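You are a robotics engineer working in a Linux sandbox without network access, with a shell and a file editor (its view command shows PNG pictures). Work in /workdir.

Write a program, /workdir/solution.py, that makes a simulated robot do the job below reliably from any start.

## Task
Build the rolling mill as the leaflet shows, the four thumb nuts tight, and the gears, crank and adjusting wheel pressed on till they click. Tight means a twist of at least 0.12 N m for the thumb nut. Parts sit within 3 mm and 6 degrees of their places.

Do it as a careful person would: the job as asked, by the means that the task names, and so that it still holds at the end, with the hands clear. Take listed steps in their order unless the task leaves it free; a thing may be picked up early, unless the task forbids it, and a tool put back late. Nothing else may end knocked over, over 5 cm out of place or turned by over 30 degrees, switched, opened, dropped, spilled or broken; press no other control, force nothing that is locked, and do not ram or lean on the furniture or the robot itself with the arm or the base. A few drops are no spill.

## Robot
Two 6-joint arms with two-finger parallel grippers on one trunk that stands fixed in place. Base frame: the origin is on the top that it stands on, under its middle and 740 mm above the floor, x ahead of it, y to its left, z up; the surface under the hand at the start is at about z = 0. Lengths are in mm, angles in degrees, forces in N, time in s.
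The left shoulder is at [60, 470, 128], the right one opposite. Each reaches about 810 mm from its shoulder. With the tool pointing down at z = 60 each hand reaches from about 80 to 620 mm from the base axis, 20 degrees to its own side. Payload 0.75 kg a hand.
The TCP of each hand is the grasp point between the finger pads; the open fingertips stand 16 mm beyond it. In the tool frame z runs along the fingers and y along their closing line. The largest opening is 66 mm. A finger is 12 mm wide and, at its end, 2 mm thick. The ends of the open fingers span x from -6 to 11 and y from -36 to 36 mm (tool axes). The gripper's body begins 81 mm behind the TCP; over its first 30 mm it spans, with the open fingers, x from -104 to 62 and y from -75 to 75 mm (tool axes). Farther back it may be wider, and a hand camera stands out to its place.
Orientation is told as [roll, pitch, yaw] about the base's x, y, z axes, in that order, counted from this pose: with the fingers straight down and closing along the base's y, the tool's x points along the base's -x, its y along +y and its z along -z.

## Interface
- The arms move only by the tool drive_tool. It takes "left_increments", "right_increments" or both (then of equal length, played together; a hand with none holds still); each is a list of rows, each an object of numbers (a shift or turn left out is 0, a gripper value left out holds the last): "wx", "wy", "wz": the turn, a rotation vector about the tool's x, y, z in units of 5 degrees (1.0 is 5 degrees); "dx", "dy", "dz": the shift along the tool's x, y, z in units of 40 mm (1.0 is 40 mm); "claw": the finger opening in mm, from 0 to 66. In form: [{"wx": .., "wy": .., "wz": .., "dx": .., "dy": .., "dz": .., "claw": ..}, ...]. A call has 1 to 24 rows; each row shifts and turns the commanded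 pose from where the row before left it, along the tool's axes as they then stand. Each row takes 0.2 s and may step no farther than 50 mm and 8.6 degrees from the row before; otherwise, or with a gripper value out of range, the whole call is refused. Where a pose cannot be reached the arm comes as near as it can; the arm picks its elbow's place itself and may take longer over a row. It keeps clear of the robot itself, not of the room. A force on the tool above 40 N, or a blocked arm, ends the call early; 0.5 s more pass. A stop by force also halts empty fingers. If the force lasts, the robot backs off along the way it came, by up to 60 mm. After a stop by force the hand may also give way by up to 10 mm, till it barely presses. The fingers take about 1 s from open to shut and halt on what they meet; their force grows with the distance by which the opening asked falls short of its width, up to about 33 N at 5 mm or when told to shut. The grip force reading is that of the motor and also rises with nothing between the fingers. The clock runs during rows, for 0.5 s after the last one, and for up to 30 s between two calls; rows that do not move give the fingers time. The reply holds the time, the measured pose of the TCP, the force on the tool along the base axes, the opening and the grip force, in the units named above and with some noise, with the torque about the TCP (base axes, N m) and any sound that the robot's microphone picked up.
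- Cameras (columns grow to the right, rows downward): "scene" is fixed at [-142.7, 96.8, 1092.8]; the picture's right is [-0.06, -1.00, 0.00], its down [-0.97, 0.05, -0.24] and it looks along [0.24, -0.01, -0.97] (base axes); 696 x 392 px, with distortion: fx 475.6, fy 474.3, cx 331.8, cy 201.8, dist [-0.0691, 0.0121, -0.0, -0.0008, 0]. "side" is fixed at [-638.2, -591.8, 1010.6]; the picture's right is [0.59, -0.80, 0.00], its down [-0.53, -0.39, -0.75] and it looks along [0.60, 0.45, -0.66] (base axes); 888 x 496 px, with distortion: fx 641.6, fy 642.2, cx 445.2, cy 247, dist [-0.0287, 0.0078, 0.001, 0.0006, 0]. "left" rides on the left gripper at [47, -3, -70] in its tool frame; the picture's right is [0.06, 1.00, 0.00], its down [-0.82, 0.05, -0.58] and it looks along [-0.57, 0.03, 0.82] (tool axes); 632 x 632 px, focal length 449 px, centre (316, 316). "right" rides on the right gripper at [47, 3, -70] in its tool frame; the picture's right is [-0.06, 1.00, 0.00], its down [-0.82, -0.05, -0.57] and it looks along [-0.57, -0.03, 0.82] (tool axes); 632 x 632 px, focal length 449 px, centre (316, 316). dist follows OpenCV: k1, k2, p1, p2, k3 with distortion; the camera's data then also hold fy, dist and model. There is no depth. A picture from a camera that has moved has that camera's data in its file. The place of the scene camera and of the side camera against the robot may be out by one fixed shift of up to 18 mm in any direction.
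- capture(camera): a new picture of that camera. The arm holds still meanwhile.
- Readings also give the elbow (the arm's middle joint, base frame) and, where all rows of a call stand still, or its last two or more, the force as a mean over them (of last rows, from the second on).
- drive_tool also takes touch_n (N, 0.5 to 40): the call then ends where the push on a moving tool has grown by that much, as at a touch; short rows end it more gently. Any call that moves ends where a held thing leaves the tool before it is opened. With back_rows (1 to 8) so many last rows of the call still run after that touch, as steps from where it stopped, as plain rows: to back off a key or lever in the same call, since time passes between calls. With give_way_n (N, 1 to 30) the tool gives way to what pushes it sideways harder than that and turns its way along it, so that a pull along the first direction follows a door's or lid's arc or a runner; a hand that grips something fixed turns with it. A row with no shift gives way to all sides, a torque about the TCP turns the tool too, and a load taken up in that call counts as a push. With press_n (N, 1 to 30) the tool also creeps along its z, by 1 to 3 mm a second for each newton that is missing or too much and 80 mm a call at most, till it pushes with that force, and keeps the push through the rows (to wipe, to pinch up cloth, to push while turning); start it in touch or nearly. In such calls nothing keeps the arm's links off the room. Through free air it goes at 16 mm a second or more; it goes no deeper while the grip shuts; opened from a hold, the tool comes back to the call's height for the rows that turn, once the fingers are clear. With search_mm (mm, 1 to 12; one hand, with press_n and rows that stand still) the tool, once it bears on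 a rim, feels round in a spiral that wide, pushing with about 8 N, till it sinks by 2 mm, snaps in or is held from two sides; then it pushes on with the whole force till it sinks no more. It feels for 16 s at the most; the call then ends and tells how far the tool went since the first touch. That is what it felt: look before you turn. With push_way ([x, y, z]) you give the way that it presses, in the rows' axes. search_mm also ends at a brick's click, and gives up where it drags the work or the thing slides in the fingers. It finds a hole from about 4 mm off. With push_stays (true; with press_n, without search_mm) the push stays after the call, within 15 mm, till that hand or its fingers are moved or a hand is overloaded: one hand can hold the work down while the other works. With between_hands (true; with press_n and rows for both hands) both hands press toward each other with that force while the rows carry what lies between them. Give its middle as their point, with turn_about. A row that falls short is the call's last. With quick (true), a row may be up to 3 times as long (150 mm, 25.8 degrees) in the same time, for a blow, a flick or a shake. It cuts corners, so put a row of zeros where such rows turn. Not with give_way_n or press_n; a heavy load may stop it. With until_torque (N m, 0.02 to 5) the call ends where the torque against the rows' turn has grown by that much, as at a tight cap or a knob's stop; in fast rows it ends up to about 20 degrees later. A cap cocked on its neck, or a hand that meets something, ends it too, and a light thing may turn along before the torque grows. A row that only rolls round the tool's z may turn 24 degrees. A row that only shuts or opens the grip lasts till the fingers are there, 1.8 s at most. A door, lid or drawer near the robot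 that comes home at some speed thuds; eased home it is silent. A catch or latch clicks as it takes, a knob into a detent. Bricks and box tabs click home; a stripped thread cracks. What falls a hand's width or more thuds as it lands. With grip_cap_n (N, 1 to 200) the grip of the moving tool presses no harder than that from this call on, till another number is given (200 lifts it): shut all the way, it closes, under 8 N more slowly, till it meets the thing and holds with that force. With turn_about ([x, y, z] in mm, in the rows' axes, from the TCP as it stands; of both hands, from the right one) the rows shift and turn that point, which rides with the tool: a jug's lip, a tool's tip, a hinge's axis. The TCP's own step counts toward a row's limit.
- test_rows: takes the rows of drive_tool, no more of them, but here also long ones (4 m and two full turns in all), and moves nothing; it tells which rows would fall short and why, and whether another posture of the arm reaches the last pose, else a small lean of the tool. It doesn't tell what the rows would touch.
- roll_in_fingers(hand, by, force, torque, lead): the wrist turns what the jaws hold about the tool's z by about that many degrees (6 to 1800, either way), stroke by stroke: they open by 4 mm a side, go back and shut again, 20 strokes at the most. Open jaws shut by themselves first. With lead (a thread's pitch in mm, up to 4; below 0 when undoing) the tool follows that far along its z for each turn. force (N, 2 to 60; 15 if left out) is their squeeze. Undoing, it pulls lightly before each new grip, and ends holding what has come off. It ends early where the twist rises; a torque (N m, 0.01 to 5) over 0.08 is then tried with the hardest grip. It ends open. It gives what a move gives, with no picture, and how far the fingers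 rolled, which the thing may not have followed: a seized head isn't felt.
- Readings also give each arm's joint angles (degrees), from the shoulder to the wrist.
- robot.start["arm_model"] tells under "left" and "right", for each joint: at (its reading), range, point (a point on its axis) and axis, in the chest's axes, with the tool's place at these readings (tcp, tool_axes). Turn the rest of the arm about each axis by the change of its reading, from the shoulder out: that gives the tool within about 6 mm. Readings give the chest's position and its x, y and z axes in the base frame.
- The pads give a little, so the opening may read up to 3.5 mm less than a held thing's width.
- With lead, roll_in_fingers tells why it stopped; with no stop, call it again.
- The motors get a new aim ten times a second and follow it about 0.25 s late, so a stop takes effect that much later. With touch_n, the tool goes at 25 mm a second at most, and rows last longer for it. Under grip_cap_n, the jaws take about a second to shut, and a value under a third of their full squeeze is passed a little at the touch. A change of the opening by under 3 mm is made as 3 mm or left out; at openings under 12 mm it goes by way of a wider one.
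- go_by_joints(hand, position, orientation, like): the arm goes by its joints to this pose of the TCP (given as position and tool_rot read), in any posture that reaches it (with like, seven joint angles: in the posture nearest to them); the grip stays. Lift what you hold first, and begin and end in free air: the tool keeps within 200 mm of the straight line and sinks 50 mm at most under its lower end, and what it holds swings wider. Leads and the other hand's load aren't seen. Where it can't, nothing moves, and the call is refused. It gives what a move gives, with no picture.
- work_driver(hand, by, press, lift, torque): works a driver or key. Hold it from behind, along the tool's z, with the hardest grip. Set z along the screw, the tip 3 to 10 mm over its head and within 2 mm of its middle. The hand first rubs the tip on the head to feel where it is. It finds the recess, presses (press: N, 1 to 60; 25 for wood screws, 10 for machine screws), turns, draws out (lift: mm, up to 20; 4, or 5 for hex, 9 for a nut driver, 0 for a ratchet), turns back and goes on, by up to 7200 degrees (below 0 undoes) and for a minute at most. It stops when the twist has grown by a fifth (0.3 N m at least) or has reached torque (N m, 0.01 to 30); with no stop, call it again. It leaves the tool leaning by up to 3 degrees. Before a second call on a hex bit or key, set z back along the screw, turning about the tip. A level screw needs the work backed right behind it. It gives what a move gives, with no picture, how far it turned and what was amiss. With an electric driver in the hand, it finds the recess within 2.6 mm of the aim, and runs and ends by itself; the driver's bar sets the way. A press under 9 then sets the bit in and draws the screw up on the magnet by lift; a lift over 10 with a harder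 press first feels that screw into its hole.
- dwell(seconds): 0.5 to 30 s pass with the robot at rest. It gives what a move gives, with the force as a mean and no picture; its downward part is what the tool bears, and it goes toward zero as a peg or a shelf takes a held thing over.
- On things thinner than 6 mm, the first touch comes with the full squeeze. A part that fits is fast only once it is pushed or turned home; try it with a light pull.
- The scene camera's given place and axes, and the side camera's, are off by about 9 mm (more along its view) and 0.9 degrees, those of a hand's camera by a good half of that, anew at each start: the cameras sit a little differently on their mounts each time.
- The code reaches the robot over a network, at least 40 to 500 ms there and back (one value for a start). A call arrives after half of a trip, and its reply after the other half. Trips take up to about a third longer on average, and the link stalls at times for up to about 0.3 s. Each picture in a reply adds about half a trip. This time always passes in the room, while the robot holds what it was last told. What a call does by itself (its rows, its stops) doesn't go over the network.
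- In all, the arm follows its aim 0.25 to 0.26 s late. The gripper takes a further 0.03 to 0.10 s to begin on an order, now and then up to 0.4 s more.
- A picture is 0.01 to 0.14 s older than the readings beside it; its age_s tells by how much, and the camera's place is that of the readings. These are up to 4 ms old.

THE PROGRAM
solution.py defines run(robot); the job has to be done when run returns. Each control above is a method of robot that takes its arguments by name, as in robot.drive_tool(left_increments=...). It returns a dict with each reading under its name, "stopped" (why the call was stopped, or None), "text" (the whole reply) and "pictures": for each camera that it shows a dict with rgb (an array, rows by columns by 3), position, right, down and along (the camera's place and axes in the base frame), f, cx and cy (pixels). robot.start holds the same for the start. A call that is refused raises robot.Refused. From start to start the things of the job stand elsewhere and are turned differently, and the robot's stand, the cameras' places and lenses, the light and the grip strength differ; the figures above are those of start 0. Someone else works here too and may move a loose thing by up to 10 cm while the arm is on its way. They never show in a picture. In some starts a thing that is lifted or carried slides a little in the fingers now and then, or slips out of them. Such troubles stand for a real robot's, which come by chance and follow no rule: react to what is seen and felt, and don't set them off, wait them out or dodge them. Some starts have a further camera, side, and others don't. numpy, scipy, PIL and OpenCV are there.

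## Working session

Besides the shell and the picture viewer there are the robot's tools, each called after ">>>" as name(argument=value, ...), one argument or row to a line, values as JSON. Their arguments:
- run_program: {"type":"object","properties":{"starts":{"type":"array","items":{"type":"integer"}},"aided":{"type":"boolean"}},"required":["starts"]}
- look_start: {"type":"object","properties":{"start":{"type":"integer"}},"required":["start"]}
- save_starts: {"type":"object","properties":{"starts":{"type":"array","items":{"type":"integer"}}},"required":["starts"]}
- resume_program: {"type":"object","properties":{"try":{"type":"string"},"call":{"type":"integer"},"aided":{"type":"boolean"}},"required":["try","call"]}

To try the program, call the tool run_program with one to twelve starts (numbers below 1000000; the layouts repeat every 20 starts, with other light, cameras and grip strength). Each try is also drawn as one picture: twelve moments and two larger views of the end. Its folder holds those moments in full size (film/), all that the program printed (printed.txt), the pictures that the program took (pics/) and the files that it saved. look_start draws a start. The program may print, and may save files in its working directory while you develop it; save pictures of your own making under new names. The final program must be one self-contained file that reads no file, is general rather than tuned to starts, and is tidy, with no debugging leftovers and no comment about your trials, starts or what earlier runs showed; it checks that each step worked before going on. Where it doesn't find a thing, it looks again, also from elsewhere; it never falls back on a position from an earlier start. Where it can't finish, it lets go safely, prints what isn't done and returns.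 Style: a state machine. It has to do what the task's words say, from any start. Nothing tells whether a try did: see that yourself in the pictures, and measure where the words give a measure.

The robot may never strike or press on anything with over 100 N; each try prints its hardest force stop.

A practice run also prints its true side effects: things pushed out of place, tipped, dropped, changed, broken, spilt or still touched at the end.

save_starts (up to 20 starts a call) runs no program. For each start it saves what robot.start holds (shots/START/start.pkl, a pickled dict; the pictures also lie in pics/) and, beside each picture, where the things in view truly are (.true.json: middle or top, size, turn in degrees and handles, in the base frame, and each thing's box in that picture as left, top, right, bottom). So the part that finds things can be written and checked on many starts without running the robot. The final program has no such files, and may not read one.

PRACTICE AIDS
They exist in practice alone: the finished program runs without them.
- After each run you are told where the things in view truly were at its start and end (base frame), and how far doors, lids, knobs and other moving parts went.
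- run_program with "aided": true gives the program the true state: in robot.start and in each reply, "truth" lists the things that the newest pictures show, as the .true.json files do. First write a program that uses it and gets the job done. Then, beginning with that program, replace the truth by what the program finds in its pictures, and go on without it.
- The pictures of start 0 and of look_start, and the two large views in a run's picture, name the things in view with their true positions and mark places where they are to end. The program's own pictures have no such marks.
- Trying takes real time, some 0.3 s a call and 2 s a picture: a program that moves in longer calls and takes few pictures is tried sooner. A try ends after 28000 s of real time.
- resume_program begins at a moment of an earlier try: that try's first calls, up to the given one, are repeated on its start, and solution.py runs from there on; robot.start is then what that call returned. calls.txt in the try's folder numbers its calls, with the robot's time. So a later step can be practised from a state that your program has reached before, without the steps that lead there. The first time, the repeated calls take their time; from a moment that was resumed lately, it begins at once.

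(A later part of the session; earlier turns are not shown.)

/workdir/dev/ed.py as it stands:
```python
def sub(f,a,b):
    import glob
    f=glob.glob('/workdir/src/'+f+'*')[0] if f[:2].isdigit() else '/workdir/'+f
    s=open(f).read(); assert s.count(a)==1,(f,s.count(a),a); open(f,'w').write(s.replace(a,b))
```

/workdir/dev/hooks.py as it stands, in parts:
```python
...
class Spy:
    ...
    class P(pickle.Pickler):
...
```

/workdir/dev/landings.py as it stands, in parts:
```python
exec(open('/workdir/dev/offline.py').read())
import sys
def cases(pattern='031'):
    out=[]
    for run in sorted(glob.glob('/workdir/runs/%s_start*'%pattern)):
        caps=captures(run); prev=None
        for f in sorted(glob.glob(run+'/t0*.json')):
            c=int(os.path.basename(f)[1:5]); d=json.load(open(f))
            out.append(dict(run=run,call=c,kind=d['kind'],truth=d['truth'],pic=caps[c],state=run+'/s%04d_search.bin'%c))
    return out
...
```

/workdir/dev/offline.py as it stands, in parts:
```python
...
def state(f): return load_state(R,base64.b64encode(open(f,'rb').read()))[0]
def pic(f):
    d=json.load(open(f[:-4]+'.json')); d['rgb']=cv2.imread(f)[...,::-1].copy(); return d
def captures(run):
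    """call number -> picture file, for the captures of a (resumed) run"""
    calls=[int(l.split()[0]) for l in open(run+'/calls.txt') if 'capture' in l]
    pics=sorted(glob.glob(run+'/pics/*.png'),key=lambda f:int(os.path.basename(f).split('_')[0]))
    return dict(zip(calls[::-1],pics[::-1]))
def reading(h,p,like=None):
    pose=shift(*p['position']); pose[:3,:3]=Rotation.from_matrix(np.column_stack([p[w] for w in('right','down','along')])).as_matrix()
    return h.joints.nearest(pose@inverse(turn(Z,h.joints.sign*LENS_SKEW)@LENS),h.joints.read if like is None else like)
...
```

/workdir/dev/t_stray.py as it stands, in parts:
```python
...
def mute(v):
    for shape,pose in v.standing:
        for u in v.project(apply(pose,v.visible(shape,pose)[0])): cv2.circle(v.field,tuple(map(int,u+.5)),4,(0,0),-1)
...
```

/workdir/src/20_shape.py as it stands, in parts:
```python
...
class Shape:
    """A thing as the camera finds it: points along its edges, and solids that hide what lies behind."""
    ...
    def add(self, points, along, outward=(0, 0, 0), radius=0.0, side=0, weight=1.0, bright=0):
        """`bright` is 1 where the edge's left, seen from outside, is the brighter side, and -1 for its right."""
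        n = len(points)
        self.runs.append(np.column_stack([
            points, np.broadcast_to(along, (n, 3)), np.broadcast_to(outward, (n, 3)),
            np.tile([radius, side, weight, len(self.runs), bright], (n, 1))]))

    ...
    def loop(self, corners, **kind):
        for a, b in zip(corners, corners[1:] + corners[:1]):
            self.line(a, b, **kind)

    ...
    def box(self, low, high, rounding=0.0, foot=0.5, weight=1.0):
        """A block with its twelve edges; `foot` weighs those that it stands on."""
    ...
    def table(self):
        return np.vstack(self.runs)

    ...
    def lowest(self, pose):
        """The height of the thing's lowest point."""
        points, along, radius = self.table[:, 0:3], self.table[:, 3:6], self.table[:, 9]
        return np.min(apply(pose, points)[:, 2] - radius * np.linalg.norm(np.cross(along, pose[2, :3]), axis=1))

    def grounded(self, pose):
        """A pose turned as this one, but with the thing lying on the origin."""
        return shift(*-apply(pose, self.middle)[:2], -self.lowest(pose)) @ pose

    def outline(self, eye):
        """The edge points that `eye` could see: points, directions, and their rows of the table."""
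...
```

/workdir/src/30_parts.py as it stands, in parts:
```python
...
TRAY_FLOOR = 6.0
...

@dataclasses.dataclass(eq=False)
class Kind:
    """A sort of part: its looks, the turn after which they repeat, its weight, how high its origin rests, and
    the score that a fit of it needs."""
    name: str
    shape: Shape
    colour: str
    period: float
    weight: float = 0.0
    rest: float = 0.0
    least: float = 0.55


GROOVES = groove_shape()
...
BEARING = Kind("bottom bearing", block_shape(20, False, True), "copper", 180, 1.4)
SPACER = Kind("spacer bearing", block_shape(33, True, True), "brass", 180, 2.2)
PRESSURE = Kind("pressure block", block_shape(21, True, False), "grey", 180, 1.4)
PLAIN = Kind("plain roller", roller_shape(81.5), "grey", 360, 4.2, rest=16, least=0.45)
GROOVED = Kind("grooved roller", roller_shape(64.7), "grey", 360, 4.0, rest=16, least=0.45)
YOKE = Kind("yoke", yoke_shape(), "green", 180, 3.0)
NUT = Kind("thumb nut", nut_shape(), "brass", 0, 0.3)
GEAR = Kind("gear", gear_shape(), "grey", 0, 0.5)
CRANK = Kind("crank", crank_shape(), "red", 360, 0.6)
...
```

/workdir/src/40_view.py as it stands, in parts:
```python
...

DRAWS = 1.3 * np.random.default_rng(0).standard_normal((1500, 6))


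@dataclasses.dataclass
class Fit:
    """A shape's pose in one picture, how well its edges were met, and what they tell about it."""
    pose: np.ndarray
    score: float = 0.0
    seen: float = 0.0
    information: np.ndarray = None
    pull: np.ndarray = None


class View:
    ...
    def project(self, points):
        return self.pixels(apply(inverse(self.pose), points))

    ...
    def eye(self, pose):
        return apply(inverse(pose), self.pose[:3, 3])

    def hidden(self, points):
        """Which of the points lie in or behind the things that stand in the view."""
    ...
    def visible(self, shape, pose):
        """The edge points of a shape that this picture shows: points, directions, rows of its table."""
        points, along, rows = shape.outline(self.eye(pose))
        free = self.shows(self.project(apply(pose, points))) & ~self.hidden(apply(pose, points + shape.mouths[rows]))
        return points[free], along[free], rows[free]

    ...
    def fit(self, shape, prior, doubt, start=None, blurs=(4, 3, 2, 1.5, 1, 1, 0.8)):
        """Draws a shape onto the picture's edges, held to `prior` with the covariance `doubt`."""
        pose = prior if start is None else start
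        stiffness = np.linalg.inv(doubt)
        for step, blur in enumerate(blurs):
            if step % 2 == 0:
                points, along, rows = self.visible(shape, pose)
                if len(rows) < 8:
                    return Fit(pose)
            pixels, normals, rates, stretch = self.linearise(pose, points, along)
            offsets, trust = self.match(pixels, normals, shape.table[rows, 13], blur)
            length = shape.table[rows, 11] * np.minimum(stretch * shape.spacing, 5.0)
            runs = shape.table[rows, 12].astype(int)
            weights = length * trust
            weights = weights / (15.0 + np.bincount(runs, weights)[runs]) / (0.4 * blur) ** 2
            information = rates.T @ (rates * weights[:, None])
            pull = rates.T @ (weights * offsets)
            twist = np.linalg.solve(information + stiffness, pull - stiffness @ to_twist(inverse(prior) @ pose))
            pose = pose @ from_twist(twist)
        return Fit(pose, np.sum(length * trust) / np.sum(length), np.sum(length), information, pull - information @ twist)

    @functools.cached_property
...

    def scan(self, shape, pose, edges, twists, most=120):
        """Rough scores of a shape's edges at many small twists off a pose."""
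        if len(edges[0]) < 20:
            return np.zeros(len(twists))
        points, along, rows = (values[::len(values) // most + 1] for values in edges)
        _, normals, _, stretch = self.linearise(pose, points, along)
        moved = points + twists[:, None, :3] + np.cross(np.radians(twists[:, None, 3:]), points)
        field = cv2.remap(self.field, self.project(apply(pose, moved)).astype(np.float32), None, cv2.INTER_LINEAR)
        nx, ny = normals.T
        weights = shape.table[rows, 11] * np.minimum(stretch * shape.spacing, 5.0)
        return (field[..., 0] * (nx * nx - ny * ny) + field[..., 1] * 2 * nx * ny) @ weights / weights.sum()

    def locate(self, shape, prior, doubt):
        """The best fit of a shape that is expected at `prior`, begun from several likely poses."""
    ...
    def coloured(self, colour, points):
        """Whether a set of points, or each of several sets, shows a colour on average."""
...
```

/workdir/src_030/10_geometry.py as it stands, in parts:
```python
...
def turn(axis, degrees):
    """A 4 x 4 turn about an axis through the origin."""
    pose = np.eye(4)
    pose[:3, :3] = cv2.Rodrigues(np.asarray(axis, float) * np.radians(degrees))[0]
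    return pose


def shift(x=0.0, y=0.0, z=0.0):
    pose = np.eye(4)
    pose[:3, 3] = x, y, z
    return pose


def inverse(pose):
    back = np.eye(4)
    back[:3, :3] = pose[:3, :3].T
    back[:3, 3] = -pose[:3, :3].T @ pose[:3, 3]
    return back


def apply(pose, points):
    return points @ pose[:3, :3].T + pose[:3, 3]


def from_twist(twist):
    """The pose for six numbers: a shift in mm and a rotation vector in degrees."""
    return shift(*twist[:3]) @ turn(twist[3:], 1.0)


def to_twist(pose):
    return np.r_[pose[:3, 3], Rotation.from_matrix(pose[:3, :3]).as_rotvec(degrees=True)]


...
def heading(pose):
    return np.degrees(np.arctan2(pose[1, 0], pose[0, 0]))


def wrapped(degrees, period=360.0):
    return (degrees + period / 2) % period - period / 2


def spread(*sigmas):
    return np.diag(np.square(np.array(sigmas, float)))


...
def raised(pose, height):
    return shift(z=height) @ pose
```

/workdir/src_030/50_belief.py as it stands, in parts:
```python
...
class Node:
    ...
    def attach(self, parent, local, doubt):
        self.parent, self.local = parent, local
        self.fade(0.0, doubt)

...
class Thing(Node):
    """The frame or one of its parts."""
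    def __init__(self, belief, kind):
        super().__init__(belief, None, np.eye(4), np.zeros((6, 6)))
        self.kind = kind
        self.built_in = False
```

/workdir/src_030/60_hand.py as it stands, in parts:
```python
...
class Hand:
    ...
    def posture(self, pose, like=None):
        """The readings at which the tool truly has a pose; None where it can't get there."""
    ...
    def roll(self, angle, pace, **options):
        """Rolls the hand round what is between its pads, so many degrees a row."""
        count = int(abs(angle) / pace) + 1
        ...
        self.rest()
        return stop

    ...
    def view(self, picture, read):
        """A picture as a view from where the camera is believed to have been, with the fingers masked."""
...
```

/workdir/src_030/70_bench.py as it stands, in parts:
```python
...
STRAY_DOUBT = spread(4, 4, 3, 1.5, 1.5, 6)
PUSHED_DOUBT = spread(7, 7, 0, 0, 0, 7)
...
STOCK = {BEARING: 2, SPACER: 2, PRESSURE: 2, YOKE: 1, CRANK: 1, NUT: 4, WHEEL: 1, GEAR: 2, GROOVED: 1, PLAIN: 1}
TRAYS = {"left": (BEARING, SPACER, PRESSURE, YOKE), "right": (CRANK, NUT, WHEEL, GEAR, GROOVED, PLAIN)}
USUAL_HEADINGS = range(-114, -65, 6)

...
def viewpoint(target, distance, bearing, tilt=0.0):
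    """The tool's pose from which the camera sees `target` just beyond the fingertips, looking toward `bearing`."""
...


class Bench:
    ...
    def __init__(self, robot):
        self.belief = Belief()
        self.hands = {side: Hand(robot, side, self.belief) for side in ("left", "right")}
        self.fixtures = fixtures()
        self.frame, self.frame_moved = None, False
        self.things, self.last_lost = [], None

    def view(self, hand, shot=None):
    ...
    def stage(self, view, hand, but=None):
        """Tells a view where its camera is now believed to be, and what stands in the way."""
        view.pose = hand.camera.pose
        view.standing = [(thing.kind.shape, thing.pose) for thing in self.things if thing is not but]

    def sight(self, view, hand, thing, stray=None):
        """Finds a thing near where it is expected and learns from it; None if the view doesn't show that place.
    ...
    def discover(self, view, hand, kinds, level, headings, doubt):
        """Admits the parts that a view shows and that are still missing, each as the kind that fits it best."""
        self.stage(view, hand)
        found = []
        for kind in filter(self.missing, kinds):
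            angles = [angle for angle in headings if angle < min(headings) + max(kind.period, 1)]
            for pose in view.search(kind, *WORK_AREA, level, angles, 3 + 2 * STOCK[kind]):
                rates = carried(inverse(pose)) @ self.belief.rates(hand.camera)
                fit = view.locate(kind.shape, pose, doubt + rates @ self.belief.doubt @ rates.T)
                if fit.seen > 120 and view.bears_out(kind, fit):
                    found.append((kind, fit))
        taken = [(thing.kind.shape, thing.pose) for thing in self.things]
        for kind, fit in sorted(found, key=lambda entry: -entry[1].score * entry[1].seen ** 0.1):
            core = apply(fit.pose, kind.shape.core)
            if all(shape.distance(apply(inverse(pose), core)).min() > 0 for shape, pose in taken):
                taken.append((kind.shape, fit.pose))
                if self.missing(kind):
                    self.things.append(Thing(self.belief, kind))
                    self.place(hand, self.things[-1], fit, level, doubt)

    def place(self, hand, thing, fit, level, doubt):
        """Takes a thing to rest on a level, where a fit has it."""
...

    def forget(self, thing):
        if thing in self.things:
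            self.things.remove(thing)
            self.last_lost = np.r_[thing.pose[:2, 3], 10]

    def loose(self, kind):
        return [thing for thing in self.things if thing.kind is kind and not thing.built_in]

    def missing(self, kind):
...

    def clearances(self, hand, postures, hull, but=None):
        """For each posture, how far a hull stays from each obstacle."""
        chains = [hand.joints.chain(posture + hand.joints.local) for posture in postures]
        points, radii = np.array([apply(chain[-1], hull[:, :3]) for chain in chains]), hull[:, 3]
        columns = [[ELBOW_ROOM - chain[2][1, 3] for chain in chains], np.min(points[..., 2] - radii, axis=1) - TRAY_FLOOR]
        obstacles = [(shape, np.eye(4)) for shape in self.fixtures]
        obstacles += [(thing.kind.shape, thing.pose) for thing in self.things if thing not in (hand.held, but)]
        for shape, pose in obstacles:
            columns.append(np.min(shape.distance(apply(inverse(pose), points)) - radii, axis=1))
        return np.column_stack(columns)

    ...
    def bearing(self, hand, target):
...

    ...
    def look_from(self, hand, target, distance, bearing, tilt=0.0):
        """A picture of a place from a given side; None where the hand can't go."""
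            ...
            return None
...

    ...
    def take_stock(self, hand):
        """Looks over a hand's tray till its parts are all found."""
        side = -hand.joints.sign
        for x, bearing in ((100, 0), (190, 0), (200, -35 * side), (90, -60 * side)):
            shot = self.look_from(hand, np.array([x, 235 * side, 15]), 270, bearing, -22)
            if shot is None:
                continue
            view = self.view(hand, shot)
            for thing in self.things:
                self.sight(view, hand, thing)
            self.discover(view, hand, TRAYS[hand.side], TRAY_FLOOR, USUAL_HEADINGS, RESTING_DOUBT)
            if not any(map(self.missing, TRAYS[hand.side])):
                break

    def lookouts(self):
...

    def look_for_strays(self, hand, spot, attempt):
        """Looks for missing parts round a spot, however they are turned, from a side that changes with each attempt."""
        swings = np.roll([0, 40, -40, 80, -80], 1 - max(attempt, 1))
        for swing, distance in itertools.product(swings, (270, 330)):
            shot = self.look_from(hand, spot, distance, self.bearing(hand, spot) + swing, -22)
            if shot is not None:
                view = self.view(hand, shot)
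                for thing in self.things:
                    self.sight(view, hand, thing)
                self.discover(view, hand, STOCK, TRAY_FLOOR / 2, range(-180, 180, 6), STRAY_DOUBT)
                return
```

```bash
cd /workdir; grep -H SETBACK runs/028_*/log.txt runs/030_*/log.txt | cut -c1-190 | awk -F: '{c[$1]++; if (c[$1]<=4) print}'
```

```text
runs/028_start42/log.txt:[ 442 1492] SETBACK grasp thumb nut Setback('the right arm was stopped: stopped in row 3 (right hand): the held thing left the tool; the commanded pose is now the me
runs/028_start42/log.txt:[ 758 3382] SETBACK stroke thumb nut Setback('the thumb nut does not come tight')
runs/028_start42/log.txt:[ 768 3398] SETBACK stroke thumb nut Setback('the thumb nut does not come tight')
runs/028_start42/log.txt:[ 777 3413] SETBACK stroke thumb nut Setback('the thumb nut does not come tight')
runs/028_start44/log.txt:[ 635 2444] SETBACK regrip thumb nut Setback('the left arm was stopped: stopped in row 1 (left hand): the force on the tool passed its limit at 40 N (the readings ar
runs/028_start44/log.txt:[ 922 4363] SETBACK stroke thumb nut Setback('the thumb nut does not come tight')
runs/028_start44/log.txt:[ 931 4378] SETBACK stroke thumb nut Setback('the thumb nut does not come tight')
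runs/028_start44/log.txt:[ 940 4391] SETBACK stroke thumb nut Setback('the thumb nut does not come tight')
runs/028_start45/log.txt:[ 684 2841] SETBACK stroke thumb nut Setback('the thumb nut does not come tight')
runs/028_start45/log.txt:[ 693 2856] SETBACK stroke thumb nut Setback('the thumb nut does not come tight')
runs/028_start45/log.txt:[ 702 2870] SETBACK stroke thumb nut Setback('the thumb nut does not come tight')
runs/028_start45/log.txt:[ 712 2886] SETBACK stroke thumb nut Setback('the thumb nut does not come tight')
runs/028_start46/log.txt:[ 300  984] SETBACK insert grooved roller Setback('the grooved roller is held up on its way in')
runs/028_start46/log.txt:[ 527 1717] SETBACK check thumb nut Setback('the thumb nut is not home')
runs/028_start46/log.txt:[ 617 2167] SETBACK check thumb nut Setback('the thumb nut is not home')
runs/028_start46/log.txt:[ 786 2732] SETBACK stroke thumb nut Setback('the thumb nut does not come tight')
runs/028_start47/log.txt:[ 715 3256] SETBACK stroke thumb nut Setback('the thumb nut does not come tight')
runs/028_start47/log.txt:[ 724 3284] SETBACK stroke thumb nut Setback('the thumb nut does not come tight')
runs/028_start47/log.txt:[ 733 3299] SETBACK stroke thumb nut Setback('the thumb nut does not come tight')
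runs/028_start47/log.txt:[ 742 3314] SETBACK stroke thumb nut Setback('the thumb nut does not come tight')
runs/028_start50/log.txt:[ 886 3738] SETBACK stroke thumb nut Setback('the thumb nut does not come tight')
runs/028_start50/log.txt:[ 895 3754] SETBACK stroke thumb nut Setback('the thumb nut does not come tight')
runs/028_start50/log.txt:[ 904 3770] SETBACK stroke thumb nut Setback('the thumb nut does not come tight')
runs/028_start50/log.txt:[ 913 3785] SETBACK stroke thumb nut Setback('the thumb nut does not come tight')
runs/028_start51/log.txt:[ 672 2616] SETBACK stroke thumb nut Setback('the thumb nut does not come tight')
runs/028_start51/log.txt:[ 681 2627] SETBACK stroke thumb nut Setback('the thumb nut does not come tight')
runs/028_start51/log.txt:[ 690 2639] SETBACK stroke thumb nut Setback('the thumb nut does not come tight')
runs/028_start51/log.txt:[ 699 2650] SETBACK stroke thumb nut Setback('the thumb nut does not come tight')
runs/028_start53/log.txt:[ 186  679] SETBACK insert spacer bearing Setback('the spacer bearing is held up on its way in')
runs/028_start53/log.txt:[ 213  733] SETBACK insert spacer bearing Setback('the spacer bearing is held up on its way in')
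runs/028_start53/log.txt:[ 710 2724] SETBACK stroke thumb nut Setback('the thumb nut does not come tight')
runs/028_start53/log.txt:[ 719 2735] SETBACK stroke thumb nut Setback('the thumb nut does not come tight')
runs/028_start55/log.txt:[ 180  681] SETBACK insert spacer bearing Setback('the spacer bearing is held up on its way in')
runs/028_start55/log.txt:[ 837 3958] SETBACK check thumb nut Setback('the thumb nut is not home')
runs/028_start55/log.txt:[1104 5123] SETBACK stroke thumb nut Setback('the thumb nut does not come tight')
runs/028_start55/log.txt:[1120 5176] SETBACK grasp thumb nut Setback('the right arm was stopped: stopped in row 3 (right hand): the held thing left the tool; the commanded pose is now the me
runs/028_start56/log.txt:[  84  502] SETBACK insert bottom bearing Setback('the bottom bearing is held up on its way in')
runs/028_start56/log.txt:[ 639 2288] SETBACK reach thumb nut Setback('the thumb nut is not where it was')
runs/028_start56/log.txt:[ 876 3638] SETBACK press gear Setback('the gear does not click')
runs/028_start56/log.txt:[ 881 3677] SETBACK check gear Setback('the gear is not home')
runs/028_start58/log.txt:[ 899 4357] SETBACK stroke thumb nut Setback('the thumb nut does not come tight')
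runs/028_start58/log.txt:[ 907 4371] SETBACK stroke thumb nut Setback('the thumb nut does not come tight')
runs/028_start58/log.txt:[ 916 4385] SETBACK stroke thumb nut Setback('the thumb nut does not come tight')
runs/028_start58/log.txt:[ 924 4398] SETBACK stroke thumb nut Setback('the thumb nut does not come tight')
runs/028_start59/log.txt:[ 675 2496] SETBACK stroke thumb nut Setback('the thumb nut does not come tight')
runs/028_start59/log.txt:[ 684 2505] SETBACK stroke thumb nut Setback('the thumb nut does not come tight')
runs/028_start59/log.txt:[ 694 2515] SETBACK stroke thumb nut Setback('the thumb nut does not come tight')
runs/028_start59/log.txt:[ 702 2522] SETBACK stroke thumb nut Setback('the thumb nut does not come tight')
runs/030_start60/log.txt:[1005 3658] SETBACK reach gear Setback('the gear is not where it was')
runs/030_start64/log.txt:[  73  443] SETBACK insert bottom bearing Setback('the bottom bearing is held up on its way in')
runs/030_start64/log.txt:[  98  507] SETBACK insert bottom bearing Setback('the bottom bearing is held up on its way in')
runs/030_start64/log.txt:[ 124  576] SETBACK insert bottom bearing Setback('the bottom bearing is held up on its way in')
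runs/030_start64/log.txt:[ 174  694] SETBACK insert bottom bearing Setback('the bottom bearing is held up on its way in')
runs/030_start66/log.txt:[  49  295] SETBACK carry bottom bearing Setback('the left arm was stopped: stopped in row 6 (left hand): the held thing left the tool; the commanded pose is now the
runs/030_start66/log.txt:[ 111  659] SETBACK choose bottom bearing Setback('there is no bottom bearing within reach')
runs/030_start66/log.txt:[ 130  910] SETBACK choose bottom bearing Setback('there is no bottom bearing within reach')
runs/030_start66/log.txt:[ 150 1165] SETBACK choose bottom bearing Setback('there is no bottom bearing within reach')
runs/030_start68/log.txt:[ 560 1941] SETBACK reach thumb nut Setback('the thumb nut is not where it was')
runs/030_start69/log.txt:[ 294 1146] SETBACK carry pressure block Setback('the left arm was stopped: stopped in row 6 (left hand): the held thing left the tool; the commanded pose is now the
runs/030_start69/log.txt:[ 379 1465] SETBACK insert pressure block Setback('the pressure block is held up on its way in')
runs/030_start69/log.txt:[ 405 1584] SETBACK check pressure block Setback('the pressure block is not home')
runs/030_start69/log.txt:[ 452 1785] SETBACK check pressure block Setback('the pressure block is not home')
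runs/030_start72/log.txt:[ 159  644] SETBACK check plain roller Setback('the plain roller is not home')
runs/030_start72/log.txt:[ 201  729] SETBACK check plain roller Setback('the plain roller is not home')
runs/030_start72/log.txt:[ 589 1944] SETBACK insert thumb nut Setback('the thumb nut is held up on its way in')
runs/030_start72/log.txt:[1228 4436] SETBACK wriggle gear Setback('the gear sticks on its shaft')
runs/030_start74/log.txt:[1170 4555] SETBACK press gear Setback('the gear does not click')
runs/030_start74/log.txt:[1194 4617] SETBACK choose gear Setback('there is no gear within reach')
runs/030_start74/log.txt:[1216 4680] SETBACK choose gear Setback('there is no gear within reach')
runs/030_start74/log.txt:[1238 4740] SETBACK choose gear Setback('there is no gear within reach')
runs/030_start75/log.txt:[1132 4599] SETBACK reach gear Setback('the gear is not where it was')
runs/030_start77/log.txt:[ 434 1726] SETBACK grasp thumb nut Setback('the thumb nut is not between the fingers')
runs/030_start77/log.txt:[ 473 1853] SETBACK carry thumb nut Setback('the right arm was stopped: stopped in row 6 (right hand): the held thing left the tool; the commanded pose is now the me
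runs/030_start77/log.txt:[ 518 2012] SETBACK align thumb nut Setback("something is in the right hand's way")
runs/030_start77/log.txt:[ 553 2138] SETBACK align thumb nut Setback("something is in the right hand's way")
runs/030_start78/log.txt:[ 223  788] SETBACK grasp spacer bearing Setback('the left arm was stopped: stopped in row 3 (left hand): the held thing left the tool; the commanded pose is now the
runs/030_start78/log.txt:[ 764 2951] SETBACK reach thumb nut Setback('the thumb nut is not where it was')
runs/030_start78/log.txt:[1075 4126] SETBACK grasp gear Setback('the right arm was stopped: stopped in row 4 (right hand): the held thing left the tool; the commanded pose is now the measure
```

```bash
cd /workdir; for r in runs/030_*; do echo $r $(tail -1 $r/printed.txt | cut -c1-80) $(tail -1 $r/log.txt | cut -c1-12); done; ls -la --time-style=full-iso runs/030_start60/log.txt runs/030_start78/log.txt runs/030_start66/log.txt runs/030_start75/log.txt runs/029_start28/log.txt
cat > /tmp/tray.py <<'E'
exec(open('/workdir/dev/offline.py').read())
def tray(lo,hi):
    s=Shape(3.0)
    for inset,z in ((0,13),(6,13),(0,0),(10,6)):
        (a,b),(c,d)=np.add(lo,inset),np.subtract(hi,inset)
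        s.loop([(a,b,z),(c,b,z),(c,d,z),(a,d,z)])
    return s
T={'left':(YOKE,tray((-94,-212),(94,45))),'right':(CRANK,tray((-54,-90),(174,227)))}
ims=[]
for run in sorted(glob.glob('/workdir/runs/030_*'))[:4]:
    f=sorted(glob.glob(run+'/s*_search.bin'))[0]; m=state(f); b=m.bench; n=int(os.path.basename(f)[1:5])
    caps=captures(run); cs=[c for c in sorted(caps) if c<=n]
    for side in T:
        c=[c for c in cs if side in os.path.basename(caps[c])][-1]; h=b.hands[side]; p=pic(caps[c])
        v=b.view(h,(p,reading(h,p,h.posture(viewpoint(np.array([100,235*-h.joints.sign,15.]),270,0,-22))))); b.stage(v,h)
        kind,s=T[side]; P=b.loose(kind)[0].pose; P=shift(*P[:2,3])@turn(Z,heading(P))
        if side=='left' and P[1,1]*1>0 and False: pass
        im=(255*(v.rgb/255.)**.7).astype(np.uint8)
        for u in v.project(apply(P,s.table[:,:3])): cv2.circle(im,tuple(map(int,u+.5)),1,(0,255,0),-1)
        fit=v.locate(s,P,spread(5,5,.3,.1,.1,3)); print(run[-2:],side,heading(P),fit.score,fit.seen,to_twist(inverse(P)@fit.pose))
        ims.append(im[::-1,::-1,::-1])
cv2.imwrite('/tmp/tray.png',cv2.resize(np.vstack([np.hstack(ims[0::2][:3]),np.hstack(ims[1::2][:3])]),None,fx=.9,fy=.9,interpolation=cv2.INTER_AREA))
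E
OMP_NUM_THREADS=1 python3 /tmp/tray.py
```

```text
runs/030_start60 real 4328 s, 1189 calls [1189 4328]
runs/030_start61 real 4184 s, 1164 calls [1164 4184]
runs/030_start63 real 4315 s, 1199 calls [1199 4315]
runs/030_start64 real 6318 s, 1857 calls [1857 6318]
runs/030_start66 real 2511 s, 274 calls [ 274 2511]
runs/030_start68 real 4350 s, 1214 calls [1214 4350]
runs/030_start69 real 2645 s, 686 calls [ 686 2645]
runs/030_start72 real 5291 s, 1419 calls [1419 5291]
runs/030_start74 real 5115 s, 1354 calls [1354 5115]
runs/030_start75 real 5249 s, 1285 calls [1285 5249]
runs/030_start77 real 2673 s, 657 calls [ 657 2673]
runs/030_start78 real 4814 s, 1272 calls [1272 4814]
-rw-r--r-- 1 agent agent  42270 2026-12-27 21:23:16.294315805 +0000 runs/029_start28/log.txt
-rw-r--r-- 1 agent agent 149185 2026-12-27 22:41:07.346106033 +0000 runs/030_start60/log.txt
-rw-r--r-- 1 agent agent  59674 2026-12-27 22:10:24.898188775 +0000 runs/030_start66/log.txt
-rw-r--r-- 1 agent agent 156272 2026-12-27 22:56:32.814064471 +0000 runs/030_start75/log.txt
-rw-r--r-- 1 agent agent 145752 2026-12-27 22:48:26.762086299 +0000 runs/030_start78/log.txt
60 left -90.93763820151165 0.5073884552289668 4739.7364028187485 [-0.34  1.03 -0.05 -0.13  0.11  0.27]
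60 right -96.19347675402432 0.5764789193487696 3969.436297164933 [-0.71 -0.59  0.5   0.19  0.04  0.56]
61 left -81.64605724776948 0.55648906674963 5051.714091222866 [-0.41  0.88  0.03  0.01 -0.02  0.05]
61 right -88.77240718226358 0.5843845939388246 4997.97785358675 [-0.02 -1.83 -0.75 -0.13  0.09  0.23]
63 left -96.34998065918282 0.5979753651463267 4736.626697294388 [-0.43  0.8   0.18  0.07 -0.05 -0.04]
63 right -86.39705694583378 0.6143661392034014 5039.941917940645 [ 0.23 -1.04 -0.49  0.03  0.07  0.06]
64 left -89.38367205650377 0.5461423464610542 5142.943096453958 [ 0.2  -0.19  1.14  0.08 -0.04 -0.13]
64 right -88.76117430720842 0.5831892994742981 3482.210611099722 [-0.51 -5.85  0.17  0.06 -0.02  0.01]
```

View /tmp/tray.png

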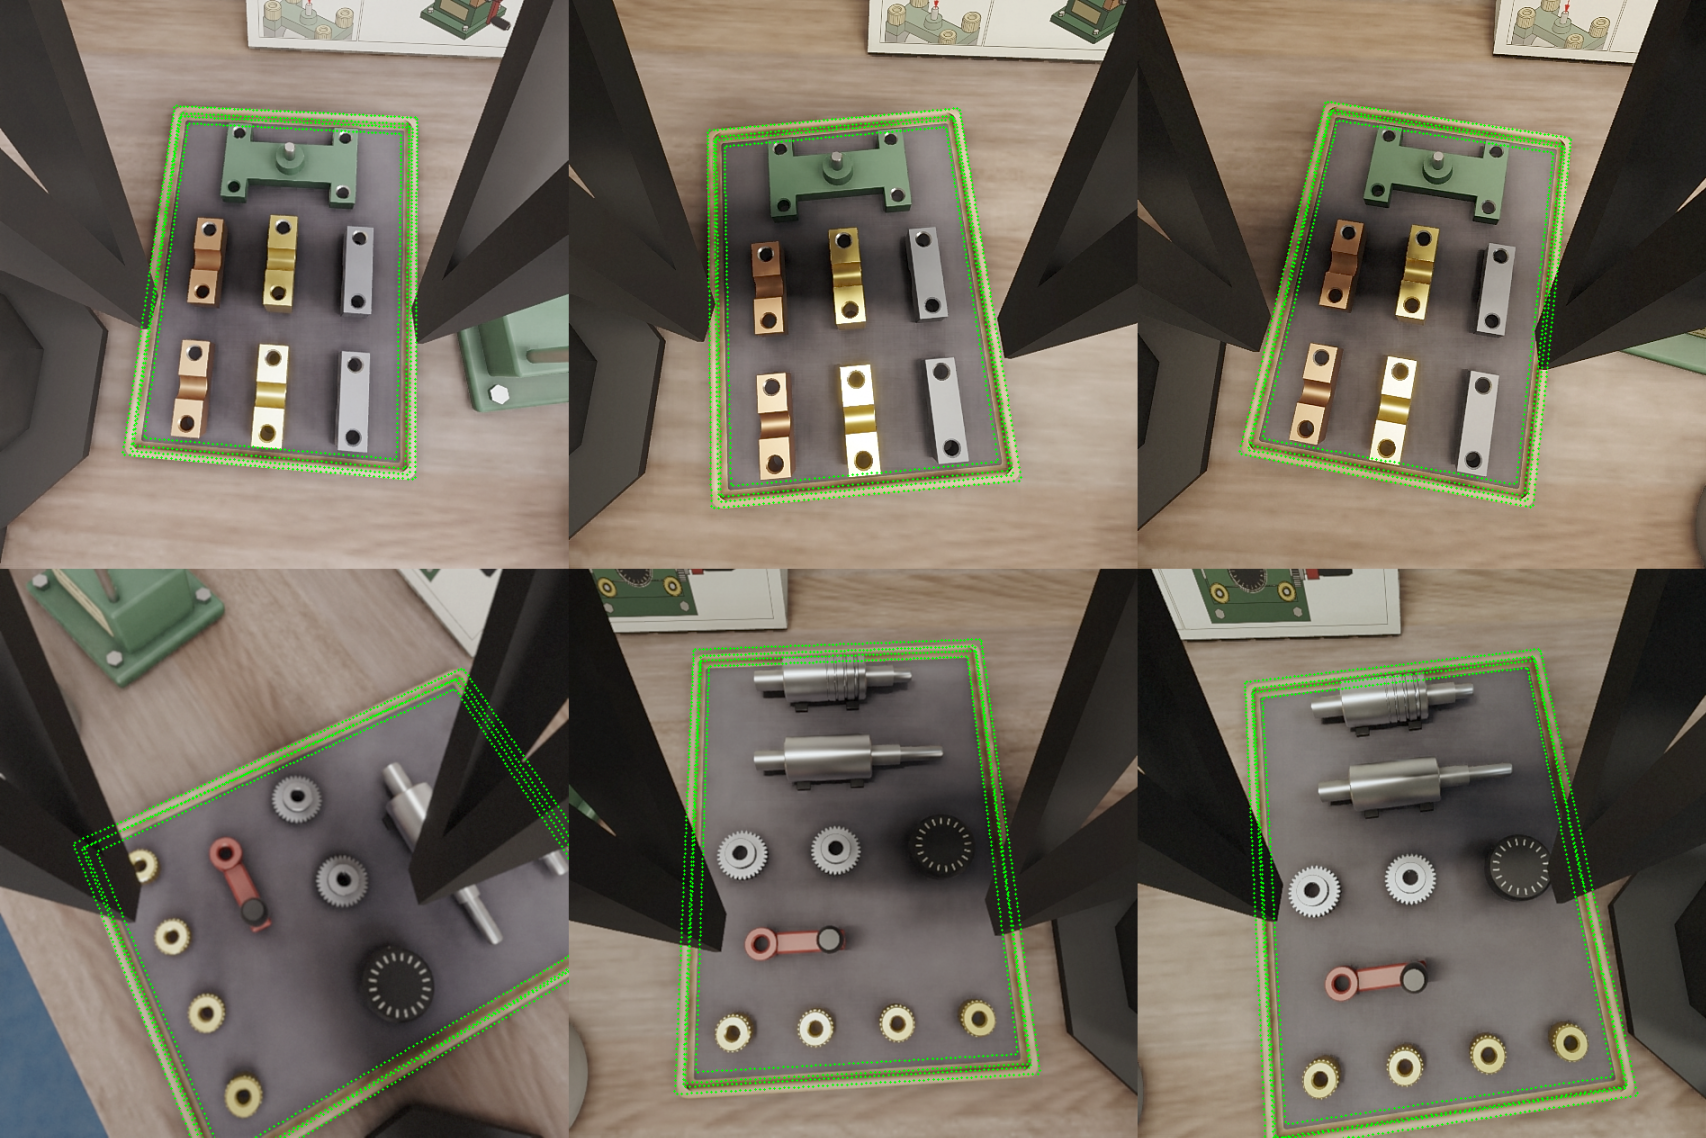

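```bash
cd /workdir; cp -r src src_031
cat > src/45_fallen.py <<'E'
# ---------------------------------------------------------------- finding a part that lies anyhow

LEANS = [turn(Y, angle) for angle in range(0, 181, 45)] + [turn(X, 90), turn(X, -90)]
ATTITUDES = [turn(Z, angle) @ lean for lean in LEANS for angle in range(0, 360, 10)]
FLIPS = [turn(Y, 90), turn(Y, 180), turn(Y, -90), turn(Z, 180)]
PATCH = np.array([(0, 0, 10)] + [(7 * np.cos(angle), 7 * np.sin(angle), 10) for angle in range(6)])
TUMBLED_DOUBT = spread(8, 8, 8, 15, 15, 15)
BETWEEN_VIEWS = spread(1.5, 1.5, 1.5, 1, 1, 1)


def distinct(kind, ranked, most, crowd):
    """The first few of some poses that differ from each other, and no more than `crowd` at one place."""
    poses, middles = [], np.zeros((0, 3))
    for pose in ranked:
        middle = apply(pose, kind.shape.middle)
        gaps = np.linalg.norm(middles - middle, axis=1)
        turns = (pose[:3, :3].T @ poses[index][:3, :3] for index in np.flatnonzero(gaps < 6))
        if np.sum(gaps < 15) < crowd and all(t[2, 2] < 0.94 or (kind.period >= 180 and abs(t[0, 0]) < 0.94) for t in turns):
            poses, middles = poses + [pose], np.vstack([middles, middle])
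            if len(poses) == most:
                break
    return poses


def ledges(view, spot, reach):
    """Points round a spot, on the bench and on top of things, where a part could have come to rest."""
    def grid(low, high, level):
        return np.array([(x, y, level) for x in np.arange(low[0], high[0], 3) for y in np.arange(low[1], high[1], 3)])

    points = [grid(spot - reach, spot + reach, TRAY_FLOOR)]
    for shape, pose in view.standing:
        points += [apply(pose, grid(low - 9, high + 9, high[2])) for low, high in shape.boxes if high[2] - low[2] > 0]
    points = np.vstack(points)
    return points[np.linalg.norm((points - spot)[:, :2], axis=1) < reach]


def rummage(view, kind, spot, reach, most):
    """Rough poses of a part that may lie in any attitude near a spot."""
    shape, points = kind.shape, ledges(view, spot, reach)
    points = points[view.coloured(kind.colour, points[:, None] + PATCH)]
    points = points[~view.hidden(points + 10 * Z)]
    rests = [shape.grounded(attitude) for attitude in ATTITUDES if tilt_of(attitude) < kind.steepest]
    tiles, scores = np.round((points - spot)[:, :2] / 100), np.zeros((len(rests), len(points)))
    for tile in np.unique(tiles, axis=0):
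        here = np.all(tiles == tile, axis=1)
        middle = points[here].mean(axis=0)
        steps = points[here] - middle
        for row, rest in zip(scores, rests):
            pose = shift(*middle) @ rest
            edges = shape.outline(view.eye(pose))
            row[here] = view.scan(shape, pose, edges, np.hstack([steps @ pose[:3, :3], 0 * steps]), 70) * len(edges[2]) ** 0.3
    order = np.unravel_index(np.argsort(-scores, axis=None)[:6000], scores.shape)
    return distinct(kind, (shift(*points[column]) @ rests[row] for row, column in zip(*order)), most, 5)


def possible(view, kind, pose):
    """Whether a part could lie so: above the bench, clear of the other things, and of its colour."""
    core = apply(pose, kind.shape.core)
    return (tilt_of(pose) < kind.steepest and kind.shape.lowest(pose) > -7 and view.coloured(kind.colour, core)
            and all(shape.distance(apply(inverse(other), core)).min() > -2 for shape, other in view.standing))


def flipped(kind, pose, twists=()):
    """A pose's quarter and half turns about the part's middle, and small twists of it."""
    middle = shift(*kind.shape.middle)
    return [pose @ middle @ change @ inverse(middle) for change in FLIPS + [from_twist(twist) for twist in twists]]


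def refine(view, kind, poses):
    """Fits begun from rough poses, and then again and again from turns of the best ones; the best first."""
    fits = []
    for twists in np.split(DRAWS[:32] * [1.5, 1.5, 1.5, 14, 14, 14], 4):
        tried = (view.fit(kind.shape, pose, TUMBLED_DOUBT, blurs=(4, 3, 2.5, 2, 1.5, 1, 1, 0.8)) for pose in poses)
        fits += [fit for fit in tried if fit.seen > 60 and possible(view, kind, fit.pose)]
        fits.sort(key=lambda fit: -fit.merit)
        poses = [other for pose in distinct(kind, [fit.pose for fit in fits], 5, 2) for other in flipped(kind, pose, twists)]
    return fits


def agree(views, kind, pose):
    """The fits that several views make of one pose, each held to what the others have told."""
    doubt, fits = 0.4 * TUMBLED_DOUBT, {}
    for view in views * 2:
        fit = view.locate(kind.shape, pose, doubt)
        if fit.seen > 60:
            fits[view], pose = fit, fit.pose
            doubt = np.linalg.inv(np.linalg.inv(doubt) + fit.information) + BETWEEN_VIEWS
    sound = sum(possible(view, kind, fit.pose) for view, fit in fits.items())
    return list(fits.values()) if sound > len(fits) / 2 and len(fits) > 1 else []


def tidied(kind, pose):
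    """A fitted pose without a roller's meaningless roll, and without a tilt that is only the fit's error."""
    level = shift(*pose[:3, 3]) @ turn(Z, heading(pose))
    if kind in (PLAIN, GROOVED):
        return level @ turn(Y, -np.degrees(np.arcsin(pose[2, 0])))
    return level if tilt_of(pose) < 5 else pose
E
python3 - <<'E'
exec(open('/workdir/dev/ed.py').read())
sub('45',' for low, high in shape.boxes if high[2] - low[2] > 0]',' for low, high in shape.boxes]')
sub('10','''def wrapped(''','''def tilt_of(pose):
    return np.degrees(np.arccos(np.clip(pose[2, 2], -1, 1)))


def wrapped(''')
sub('30','''    """A sort of part: its looks, the turn after which they repeat, its weight, how high its origin rests, and
    the score that a fit of it needs."""''','''    """A sort of part: its looks, the turn after which they repeat, its weight, how high its origin rests, the
    score that a fit of it needs, and the tilt beyond which it is the same as at a smaller one."""''')
sub('30','''    least: float = 0.55
''','''    least: float = 0.55
    steepest: float = 181
''')
sub('30','"brass", 180, 2.2)','"brass", 180, 2.2, steepest=110)')
sub('30','4.2, rest=16, least=0.45)','4.2, rest=16, least=0.45, steepest=35)')
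sub('30','4.0, rest=16, least=0.45)','4.0, rest=16, least=0.45, steepest=35)')
sub('30','"brass", 0, 0.3)','"brass", 0, 0.3, steepest=110)')
sub('30','''@dataclasses.dataclass(eq=False)
class Kind''','''def tray_shape(left, right, near, far):
    shape, rim = Shape(3.0), 6
    for x in (left, right - rim):
        shape.box((x, near, 0), (x + rim, far, 13), foot=0.3)
    for y in (near, far - rim):
        shape.box((left, y, 0), (right, y + rim, 13), foot=0.3)
    return shape


@dataclasses.dataclass(eq=False)
class Kind''')
sub('40','''    """A shape's pose in one picture, how well its edges were met, and what they tell about it."""
    pose: np.ndarray
    score: float = 0.0
    seen: float = 0.0
''','''    """A shape's pose in one picture, and what its edges tell about it.

    `score` is the share of the length `seen` that was met, `merit` the length met beyond chance.
    """
    pose: np.ndarray
    score: float = 0.0
    seen: float = 0.0
    merit: float = 0.0
''')
sub('40','''        return Fit(pose, np.sum(length * trust) / np.sum(length), np.sum(length), information, pull - information @ twist)
''','''        merit = length / np.maximum(shape.table[rows, 11], 0.6) @ (trust - CHANCE)
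        return Fit(pose, length @ trust / length.sum(), length.sum(), merit, information, pull - information @ twist)
''')
sub('40','''standard_normal((1500, 6))
''','''standard_normal((1500, 6))
CHANCE = 0.42
''')
sub('40','''    def scan(self''','''    def mute(self):
        """Takes the edges of the things that are known out of the rough scores."""
        for shape, pose in self.standing:
            for pixel in self.project(apply(pose, self.visible(shape, pose)[0])):
                cv2.circle(self.field, tuple(map(int, pixel + 0.5)), 4, (0, 0), -1)

    def scan(self''')
sub('50','''        self.built_in = False
''','''        self.built_in = self.fallen = False

    def lying(self, doubt):
        """A doubt in the base frame's axes, in the thing's own."""
        back = np.kron(np.eye(2), self.pose[:3, :3].T)
        return back @ doubt @ back.T
''')
sub('70','''USUAL_HEADINGS =''','''TRAY_RIMS = {YOKE: tray_shape(-94, 94, -212, 45), CRANK: tray_shape(-54, 174, -90, 227)}  # in a packed part's axes
USUAL_HEADINGS =''')
sub('70','''        self.things, self.last_lost = [], None
''','''        self.things, self.trays = [], {}
        self.last_lost, self.tumbled = None, False
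''')
sub('70','''        view.standing = [(thing.kind.shape, thing.pose) for thing in self.things if thing is not but]
''','''        view.standing = self.solids([but])

    def solids(self, but=()):
        return [(thing.kind.shape, thing.pose) for thing in self.things if thing not in but] + list(self.trays.items())
''')
sub('70','''        obstacles = [(shape, np.eye(4)) for shape in self.fixtures]
        obstacles += [(thing.kind.shape, thing.pose) for thing in self.things if thing not in (hand.held, but)]
        for shape, pose in obstacles:
''','''        for shape, pose in [(shape, np.eye(4)) for shape in self.fixtures] + self.solids([hand.held, but]):
''')
sub('70','''        taken = [(thing.kind.shape, thing.pose) for thing in self.things]
''','''        taken = self.solids()
''')
sub('70','''    def forget(self, thing):
        if thing in self.things:
            self.things.remove(thing)
            self.last_lost = np.r_[thing.pose[:2, 3], 10]
''','''    def forget(self, thing):
        """Counts a part as missing; unless it stood on the bench, it may have tumbled."""
        if thing in self.things:
            self.things.remove(thing)
            self.last_lost = np.r_[thing.pose[:2, 3], 10]
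            self.tumbled |= thing.fallen or thing.parent is not None
''')
sub('70','''            if not any(map(self.missing, TRAYS[hand.side])):
                break
''','''            self.find_trays(view)
            if not any(map(self.missing, TRAYS[hand.side])):
                break

    def find_trays(self, view):
        """Admits each tray whose rim a view shows round the parts that are packed in it."""
        for kind, shape in TRAY_RIMS.items():
            for part in self.loose(kind) if shape not in self.trays else ():
                fit = view.fit(shape, raised(part.pose, -TRAY_FLOOR), spread(1.5, 1.5, 0.3, 0.1, 0.1, 0.7))
                if fit.seen > 800 and fit.score > 0.4:
                    self.trays[shape] = fit.pose
''')
s=open('/workdir/src/70_bench.py').read(); i=s.index('    def look_for_strays')
s=s[:i]+'''    def overlook(self, hand, spot, sides, distances, tilt):
        """A view of a spot from the first of some sides that is free, with the known things brought up to date."""
        for swing, distance in itertools.product(sides, distances):
            shot = self.look_from(hand, spot, distance, self.bearing(hand, spot) + swing, tilt)
            if shot is not None:
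                view = self.view(hand, shot)
                for thing in list(self.things):
                    knocked = self.tumbled and thing is not self.frame and not thing.built_in
                    found = self.sight(view, hand, thing, thing.lying(PUSHED_DOUBT) if knocked else None)
                    if found is False and knocked and tilt < 0:
                        self.forget(thing)
                self.stage(view, hand)
                return view
        return None

    def look_for_strays(self, hand, spot, attempt):
        """Looks for missing parts round a spot, however they are turned, from a side that changes with each attempt."""
        view = self.overlook(hand, spot, np.roll([0, 40, -40, 80, -80], 1 - max(attempt, 1)), (270, 330), -22)
        if view is not None and not self.tumbled:
            self.discover(view, hand, STOCK, TRAY_FLOOR / 2, range(-180, 180, 6), STRAY_DOUBT)
        if view is not None and (self.tumbled or attempt > 1):
            view.mute()
            for kind in filter(self.missing, STOCK):
                fits = refine(view, kind, rummage(view, kind, spot, 150, 60))
                for pose in distinct(kind, [fit.pose for fit in fits if fit.score > kind.least - 0.05], 3, 1):
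                    view.standing = self.solids()
                    if self.missing(kind) and possible(view, kind, pose):
                        self.examine(view, hand, kind, pose)

    def examine(self, first, hand, kind, guess):
        """Looks from several sides at what may be a fallen part, and admits it as it lies in all the views."""
        spot, views, poses = apply(guess, kind.shape.middle), [first], [guess] + flipped(kind, guess)
        for sides in ((-75, -45, -110), (0, 15, -15), (75, 45, 110)):
            view = self.overlook(hand, spot, sides, (190, 230, 280), 8)
            if view is not None:
                view.mute()
                fits = refine(view, kind, poses + rummage(view, kind, spot, 24, 15))
                views, poses = [view] + views, poses + distinct(kind, [fit.pose for fit in fits], 3, 3)
        fits = max((agree(views[::-1], kind, pose) for pose in poses), key=lambda fits: sum(fit.merit for fit in fits))
        if fits and np.average([fit.score for fit in fits], weights=[fit.seen for fit in fits]) > kind.least:
            part = Thing(self.belief, kind)
            part.attach(None, tidied(kind, fits[-1].pose), 2 * BETWEEN_VIEWS)
            part.fallen = True
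            self.things.append(part)
'''
open('/workdir/src/70_bench.py','w').write(s)
E
cat > dev/t_pairs.py <<'E'
"""general search on the first view of each drop, judged with the second view too"""
exec(open('/workdir/dev/landings.py').read().rsplit("if __name__",1)[0])
def targets(c,b):
    known=[t.pose[:3,3]+t.pose[:3,:3]@t.kind.shape.middle for t in b.things if t.kind.name==c['kind']]
    return [t for t in c['truth'] if t['name']==c['kind'] and all(np.linalg.norm(np.array(t['centre'])-k)>(8 if 'roller' not in c['kind'] else 25) for k in known)]
def centre(kind,pose):
    return apply(pose,{YOKE:16*Z,PLAIN:14.7*X,GROOVED:6.3*X,NUT:7*Z,GEAR:7*Z,BEARING:10*Z,PRESSURE:10.5*Z,SPACER:16.5*Z}.get(kind,0*Z))
def trays(run):
    b=state(sorted(glob.glob(run+'/s*_search.bin'))[0]).bench; b0=state(sorted(glob.glob(run+'/s*_choose.bin'))[0]).bench
    return {s:raised(b0.loose(k)[0].pose,-6) for k,s in TRAY_RIMS.items()}
def load(c):
    m=state(c['state']); b=m.bench; b.trays=trays(c['run']); h=m.hand; v=b.view(h,(pic(c['pic']),h.joints.read)); b.stage(v,h); return m,b,h,v
if __name__=='__main__':
    cs=cases(); pairs=[(a,b) for a,b in zip(cs,cs[1:]) if a['run']==b['run'] and a['kind']==b['kind'] and b['call']-a['call']<6]
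    for c,c2 in pairs[int(sys.argv[1])::int(sys.argv[2])]:
        m,b,h,v=load(c); v2=load(c2)[3]; kind=m.part.kind; t0=time.time(); v.mute(); v2.mute(); ts=targets(c,b)
        def err(p): return min([(np.linalg.norm(centre(kind,p)-t['centre']),t['tilt']) for t in ts] or [(99,0)])
        fits=refine(v,kind,rummage(v,kind,b.last_lost,150,60)); s='%s %3d %-15s %.0fs'%(c['run'][-2:],c['call'],c['kind'],time.time()-t0)
        for guess in distinct(kind,[f.pose for f in fits if f.score>kind.least-.05],3,1):
            f=[f for f in fits if f.pose is guess][0]; poses=[guess]+flipped(kind,guess)
            poses+=distinct(kind,[f.pose for f in refine(v2,kind,poses+rummage(v2,kind,apply(guess,kind.shape.middle),24,15))],3,3)
            fs=max((agree([v,v2],kind,p) for p in poses),key=lambda fs:sum(f.merit for f in fs))
            s+=' | %.2f m%.0f e%.0f'%(f.score,f.merit,err(guess)[0])
            if fs:
                p=fs[-1].pose; sc=np.average([f.score for f in fs],weights=[f.seen for f in fs])
                s+=' > %.2f m%.0f e%.0f tilt %.0f/%.0f'%(sc,sum(f.merit for f in fs),err(p)[0],np.degrees(np.arccos(p[2,0 if kind in(PLAIN,GROOVED) else 2])),err(p)[1])
        print(s,'%.0fs'%(time.time()-t0),flush=True)
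E
(OMP_NUM_THREADS=1 timeout 560 python3 dev/t_pairs.py 0 6 > /tmp/p0.txt 2>&1 &  OMP_NUM_THREADS=1 timeout 560 python3 dev/t_pairs.py 3 6 > /tmp/p1.txt 2>&1; wait); cat /tmp/p0.txt /tmp/p1.txt
```

```text
Traceback (most recent call last):
  File "/workdir/dev/t_pairs.py", line 16, in <module>
    m,b,h,v=load(c); v2=load(c2)[3]; kind=m.part.kind; t0=time.time(); v.mute(); v2.mute(); ts=targets(c,b)
                                                                       ~~~~~~^^
  File "<string>", line 572, in mute
  File "<string>", line 498, in visible
  File "<string>", line 491, in hidden
  File "<string>", line 191, in middle
  File "<string>", line 182, in core
ValueError: slice step cannot be zero
Traceback (most recent call last):
  File "/workdir/dev/t_pairs.py", line 16, in <module>
    m,b,h,v=load(c); v2=load(c2)[3]; kind=m.part.kind; t0=time.time(); v.mute(); v2.mute(); ts=targets(c,b)
                                                                       ~~~~~~^^
  File "<string>", line 572, in mute
  File "<string>", line 498, in visible
  File "<string>", line 491, in hidden
  File "<string>", line 191, in middle
  File "<string>", line 182, in core
ValueError: slice step cannot be zero
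```

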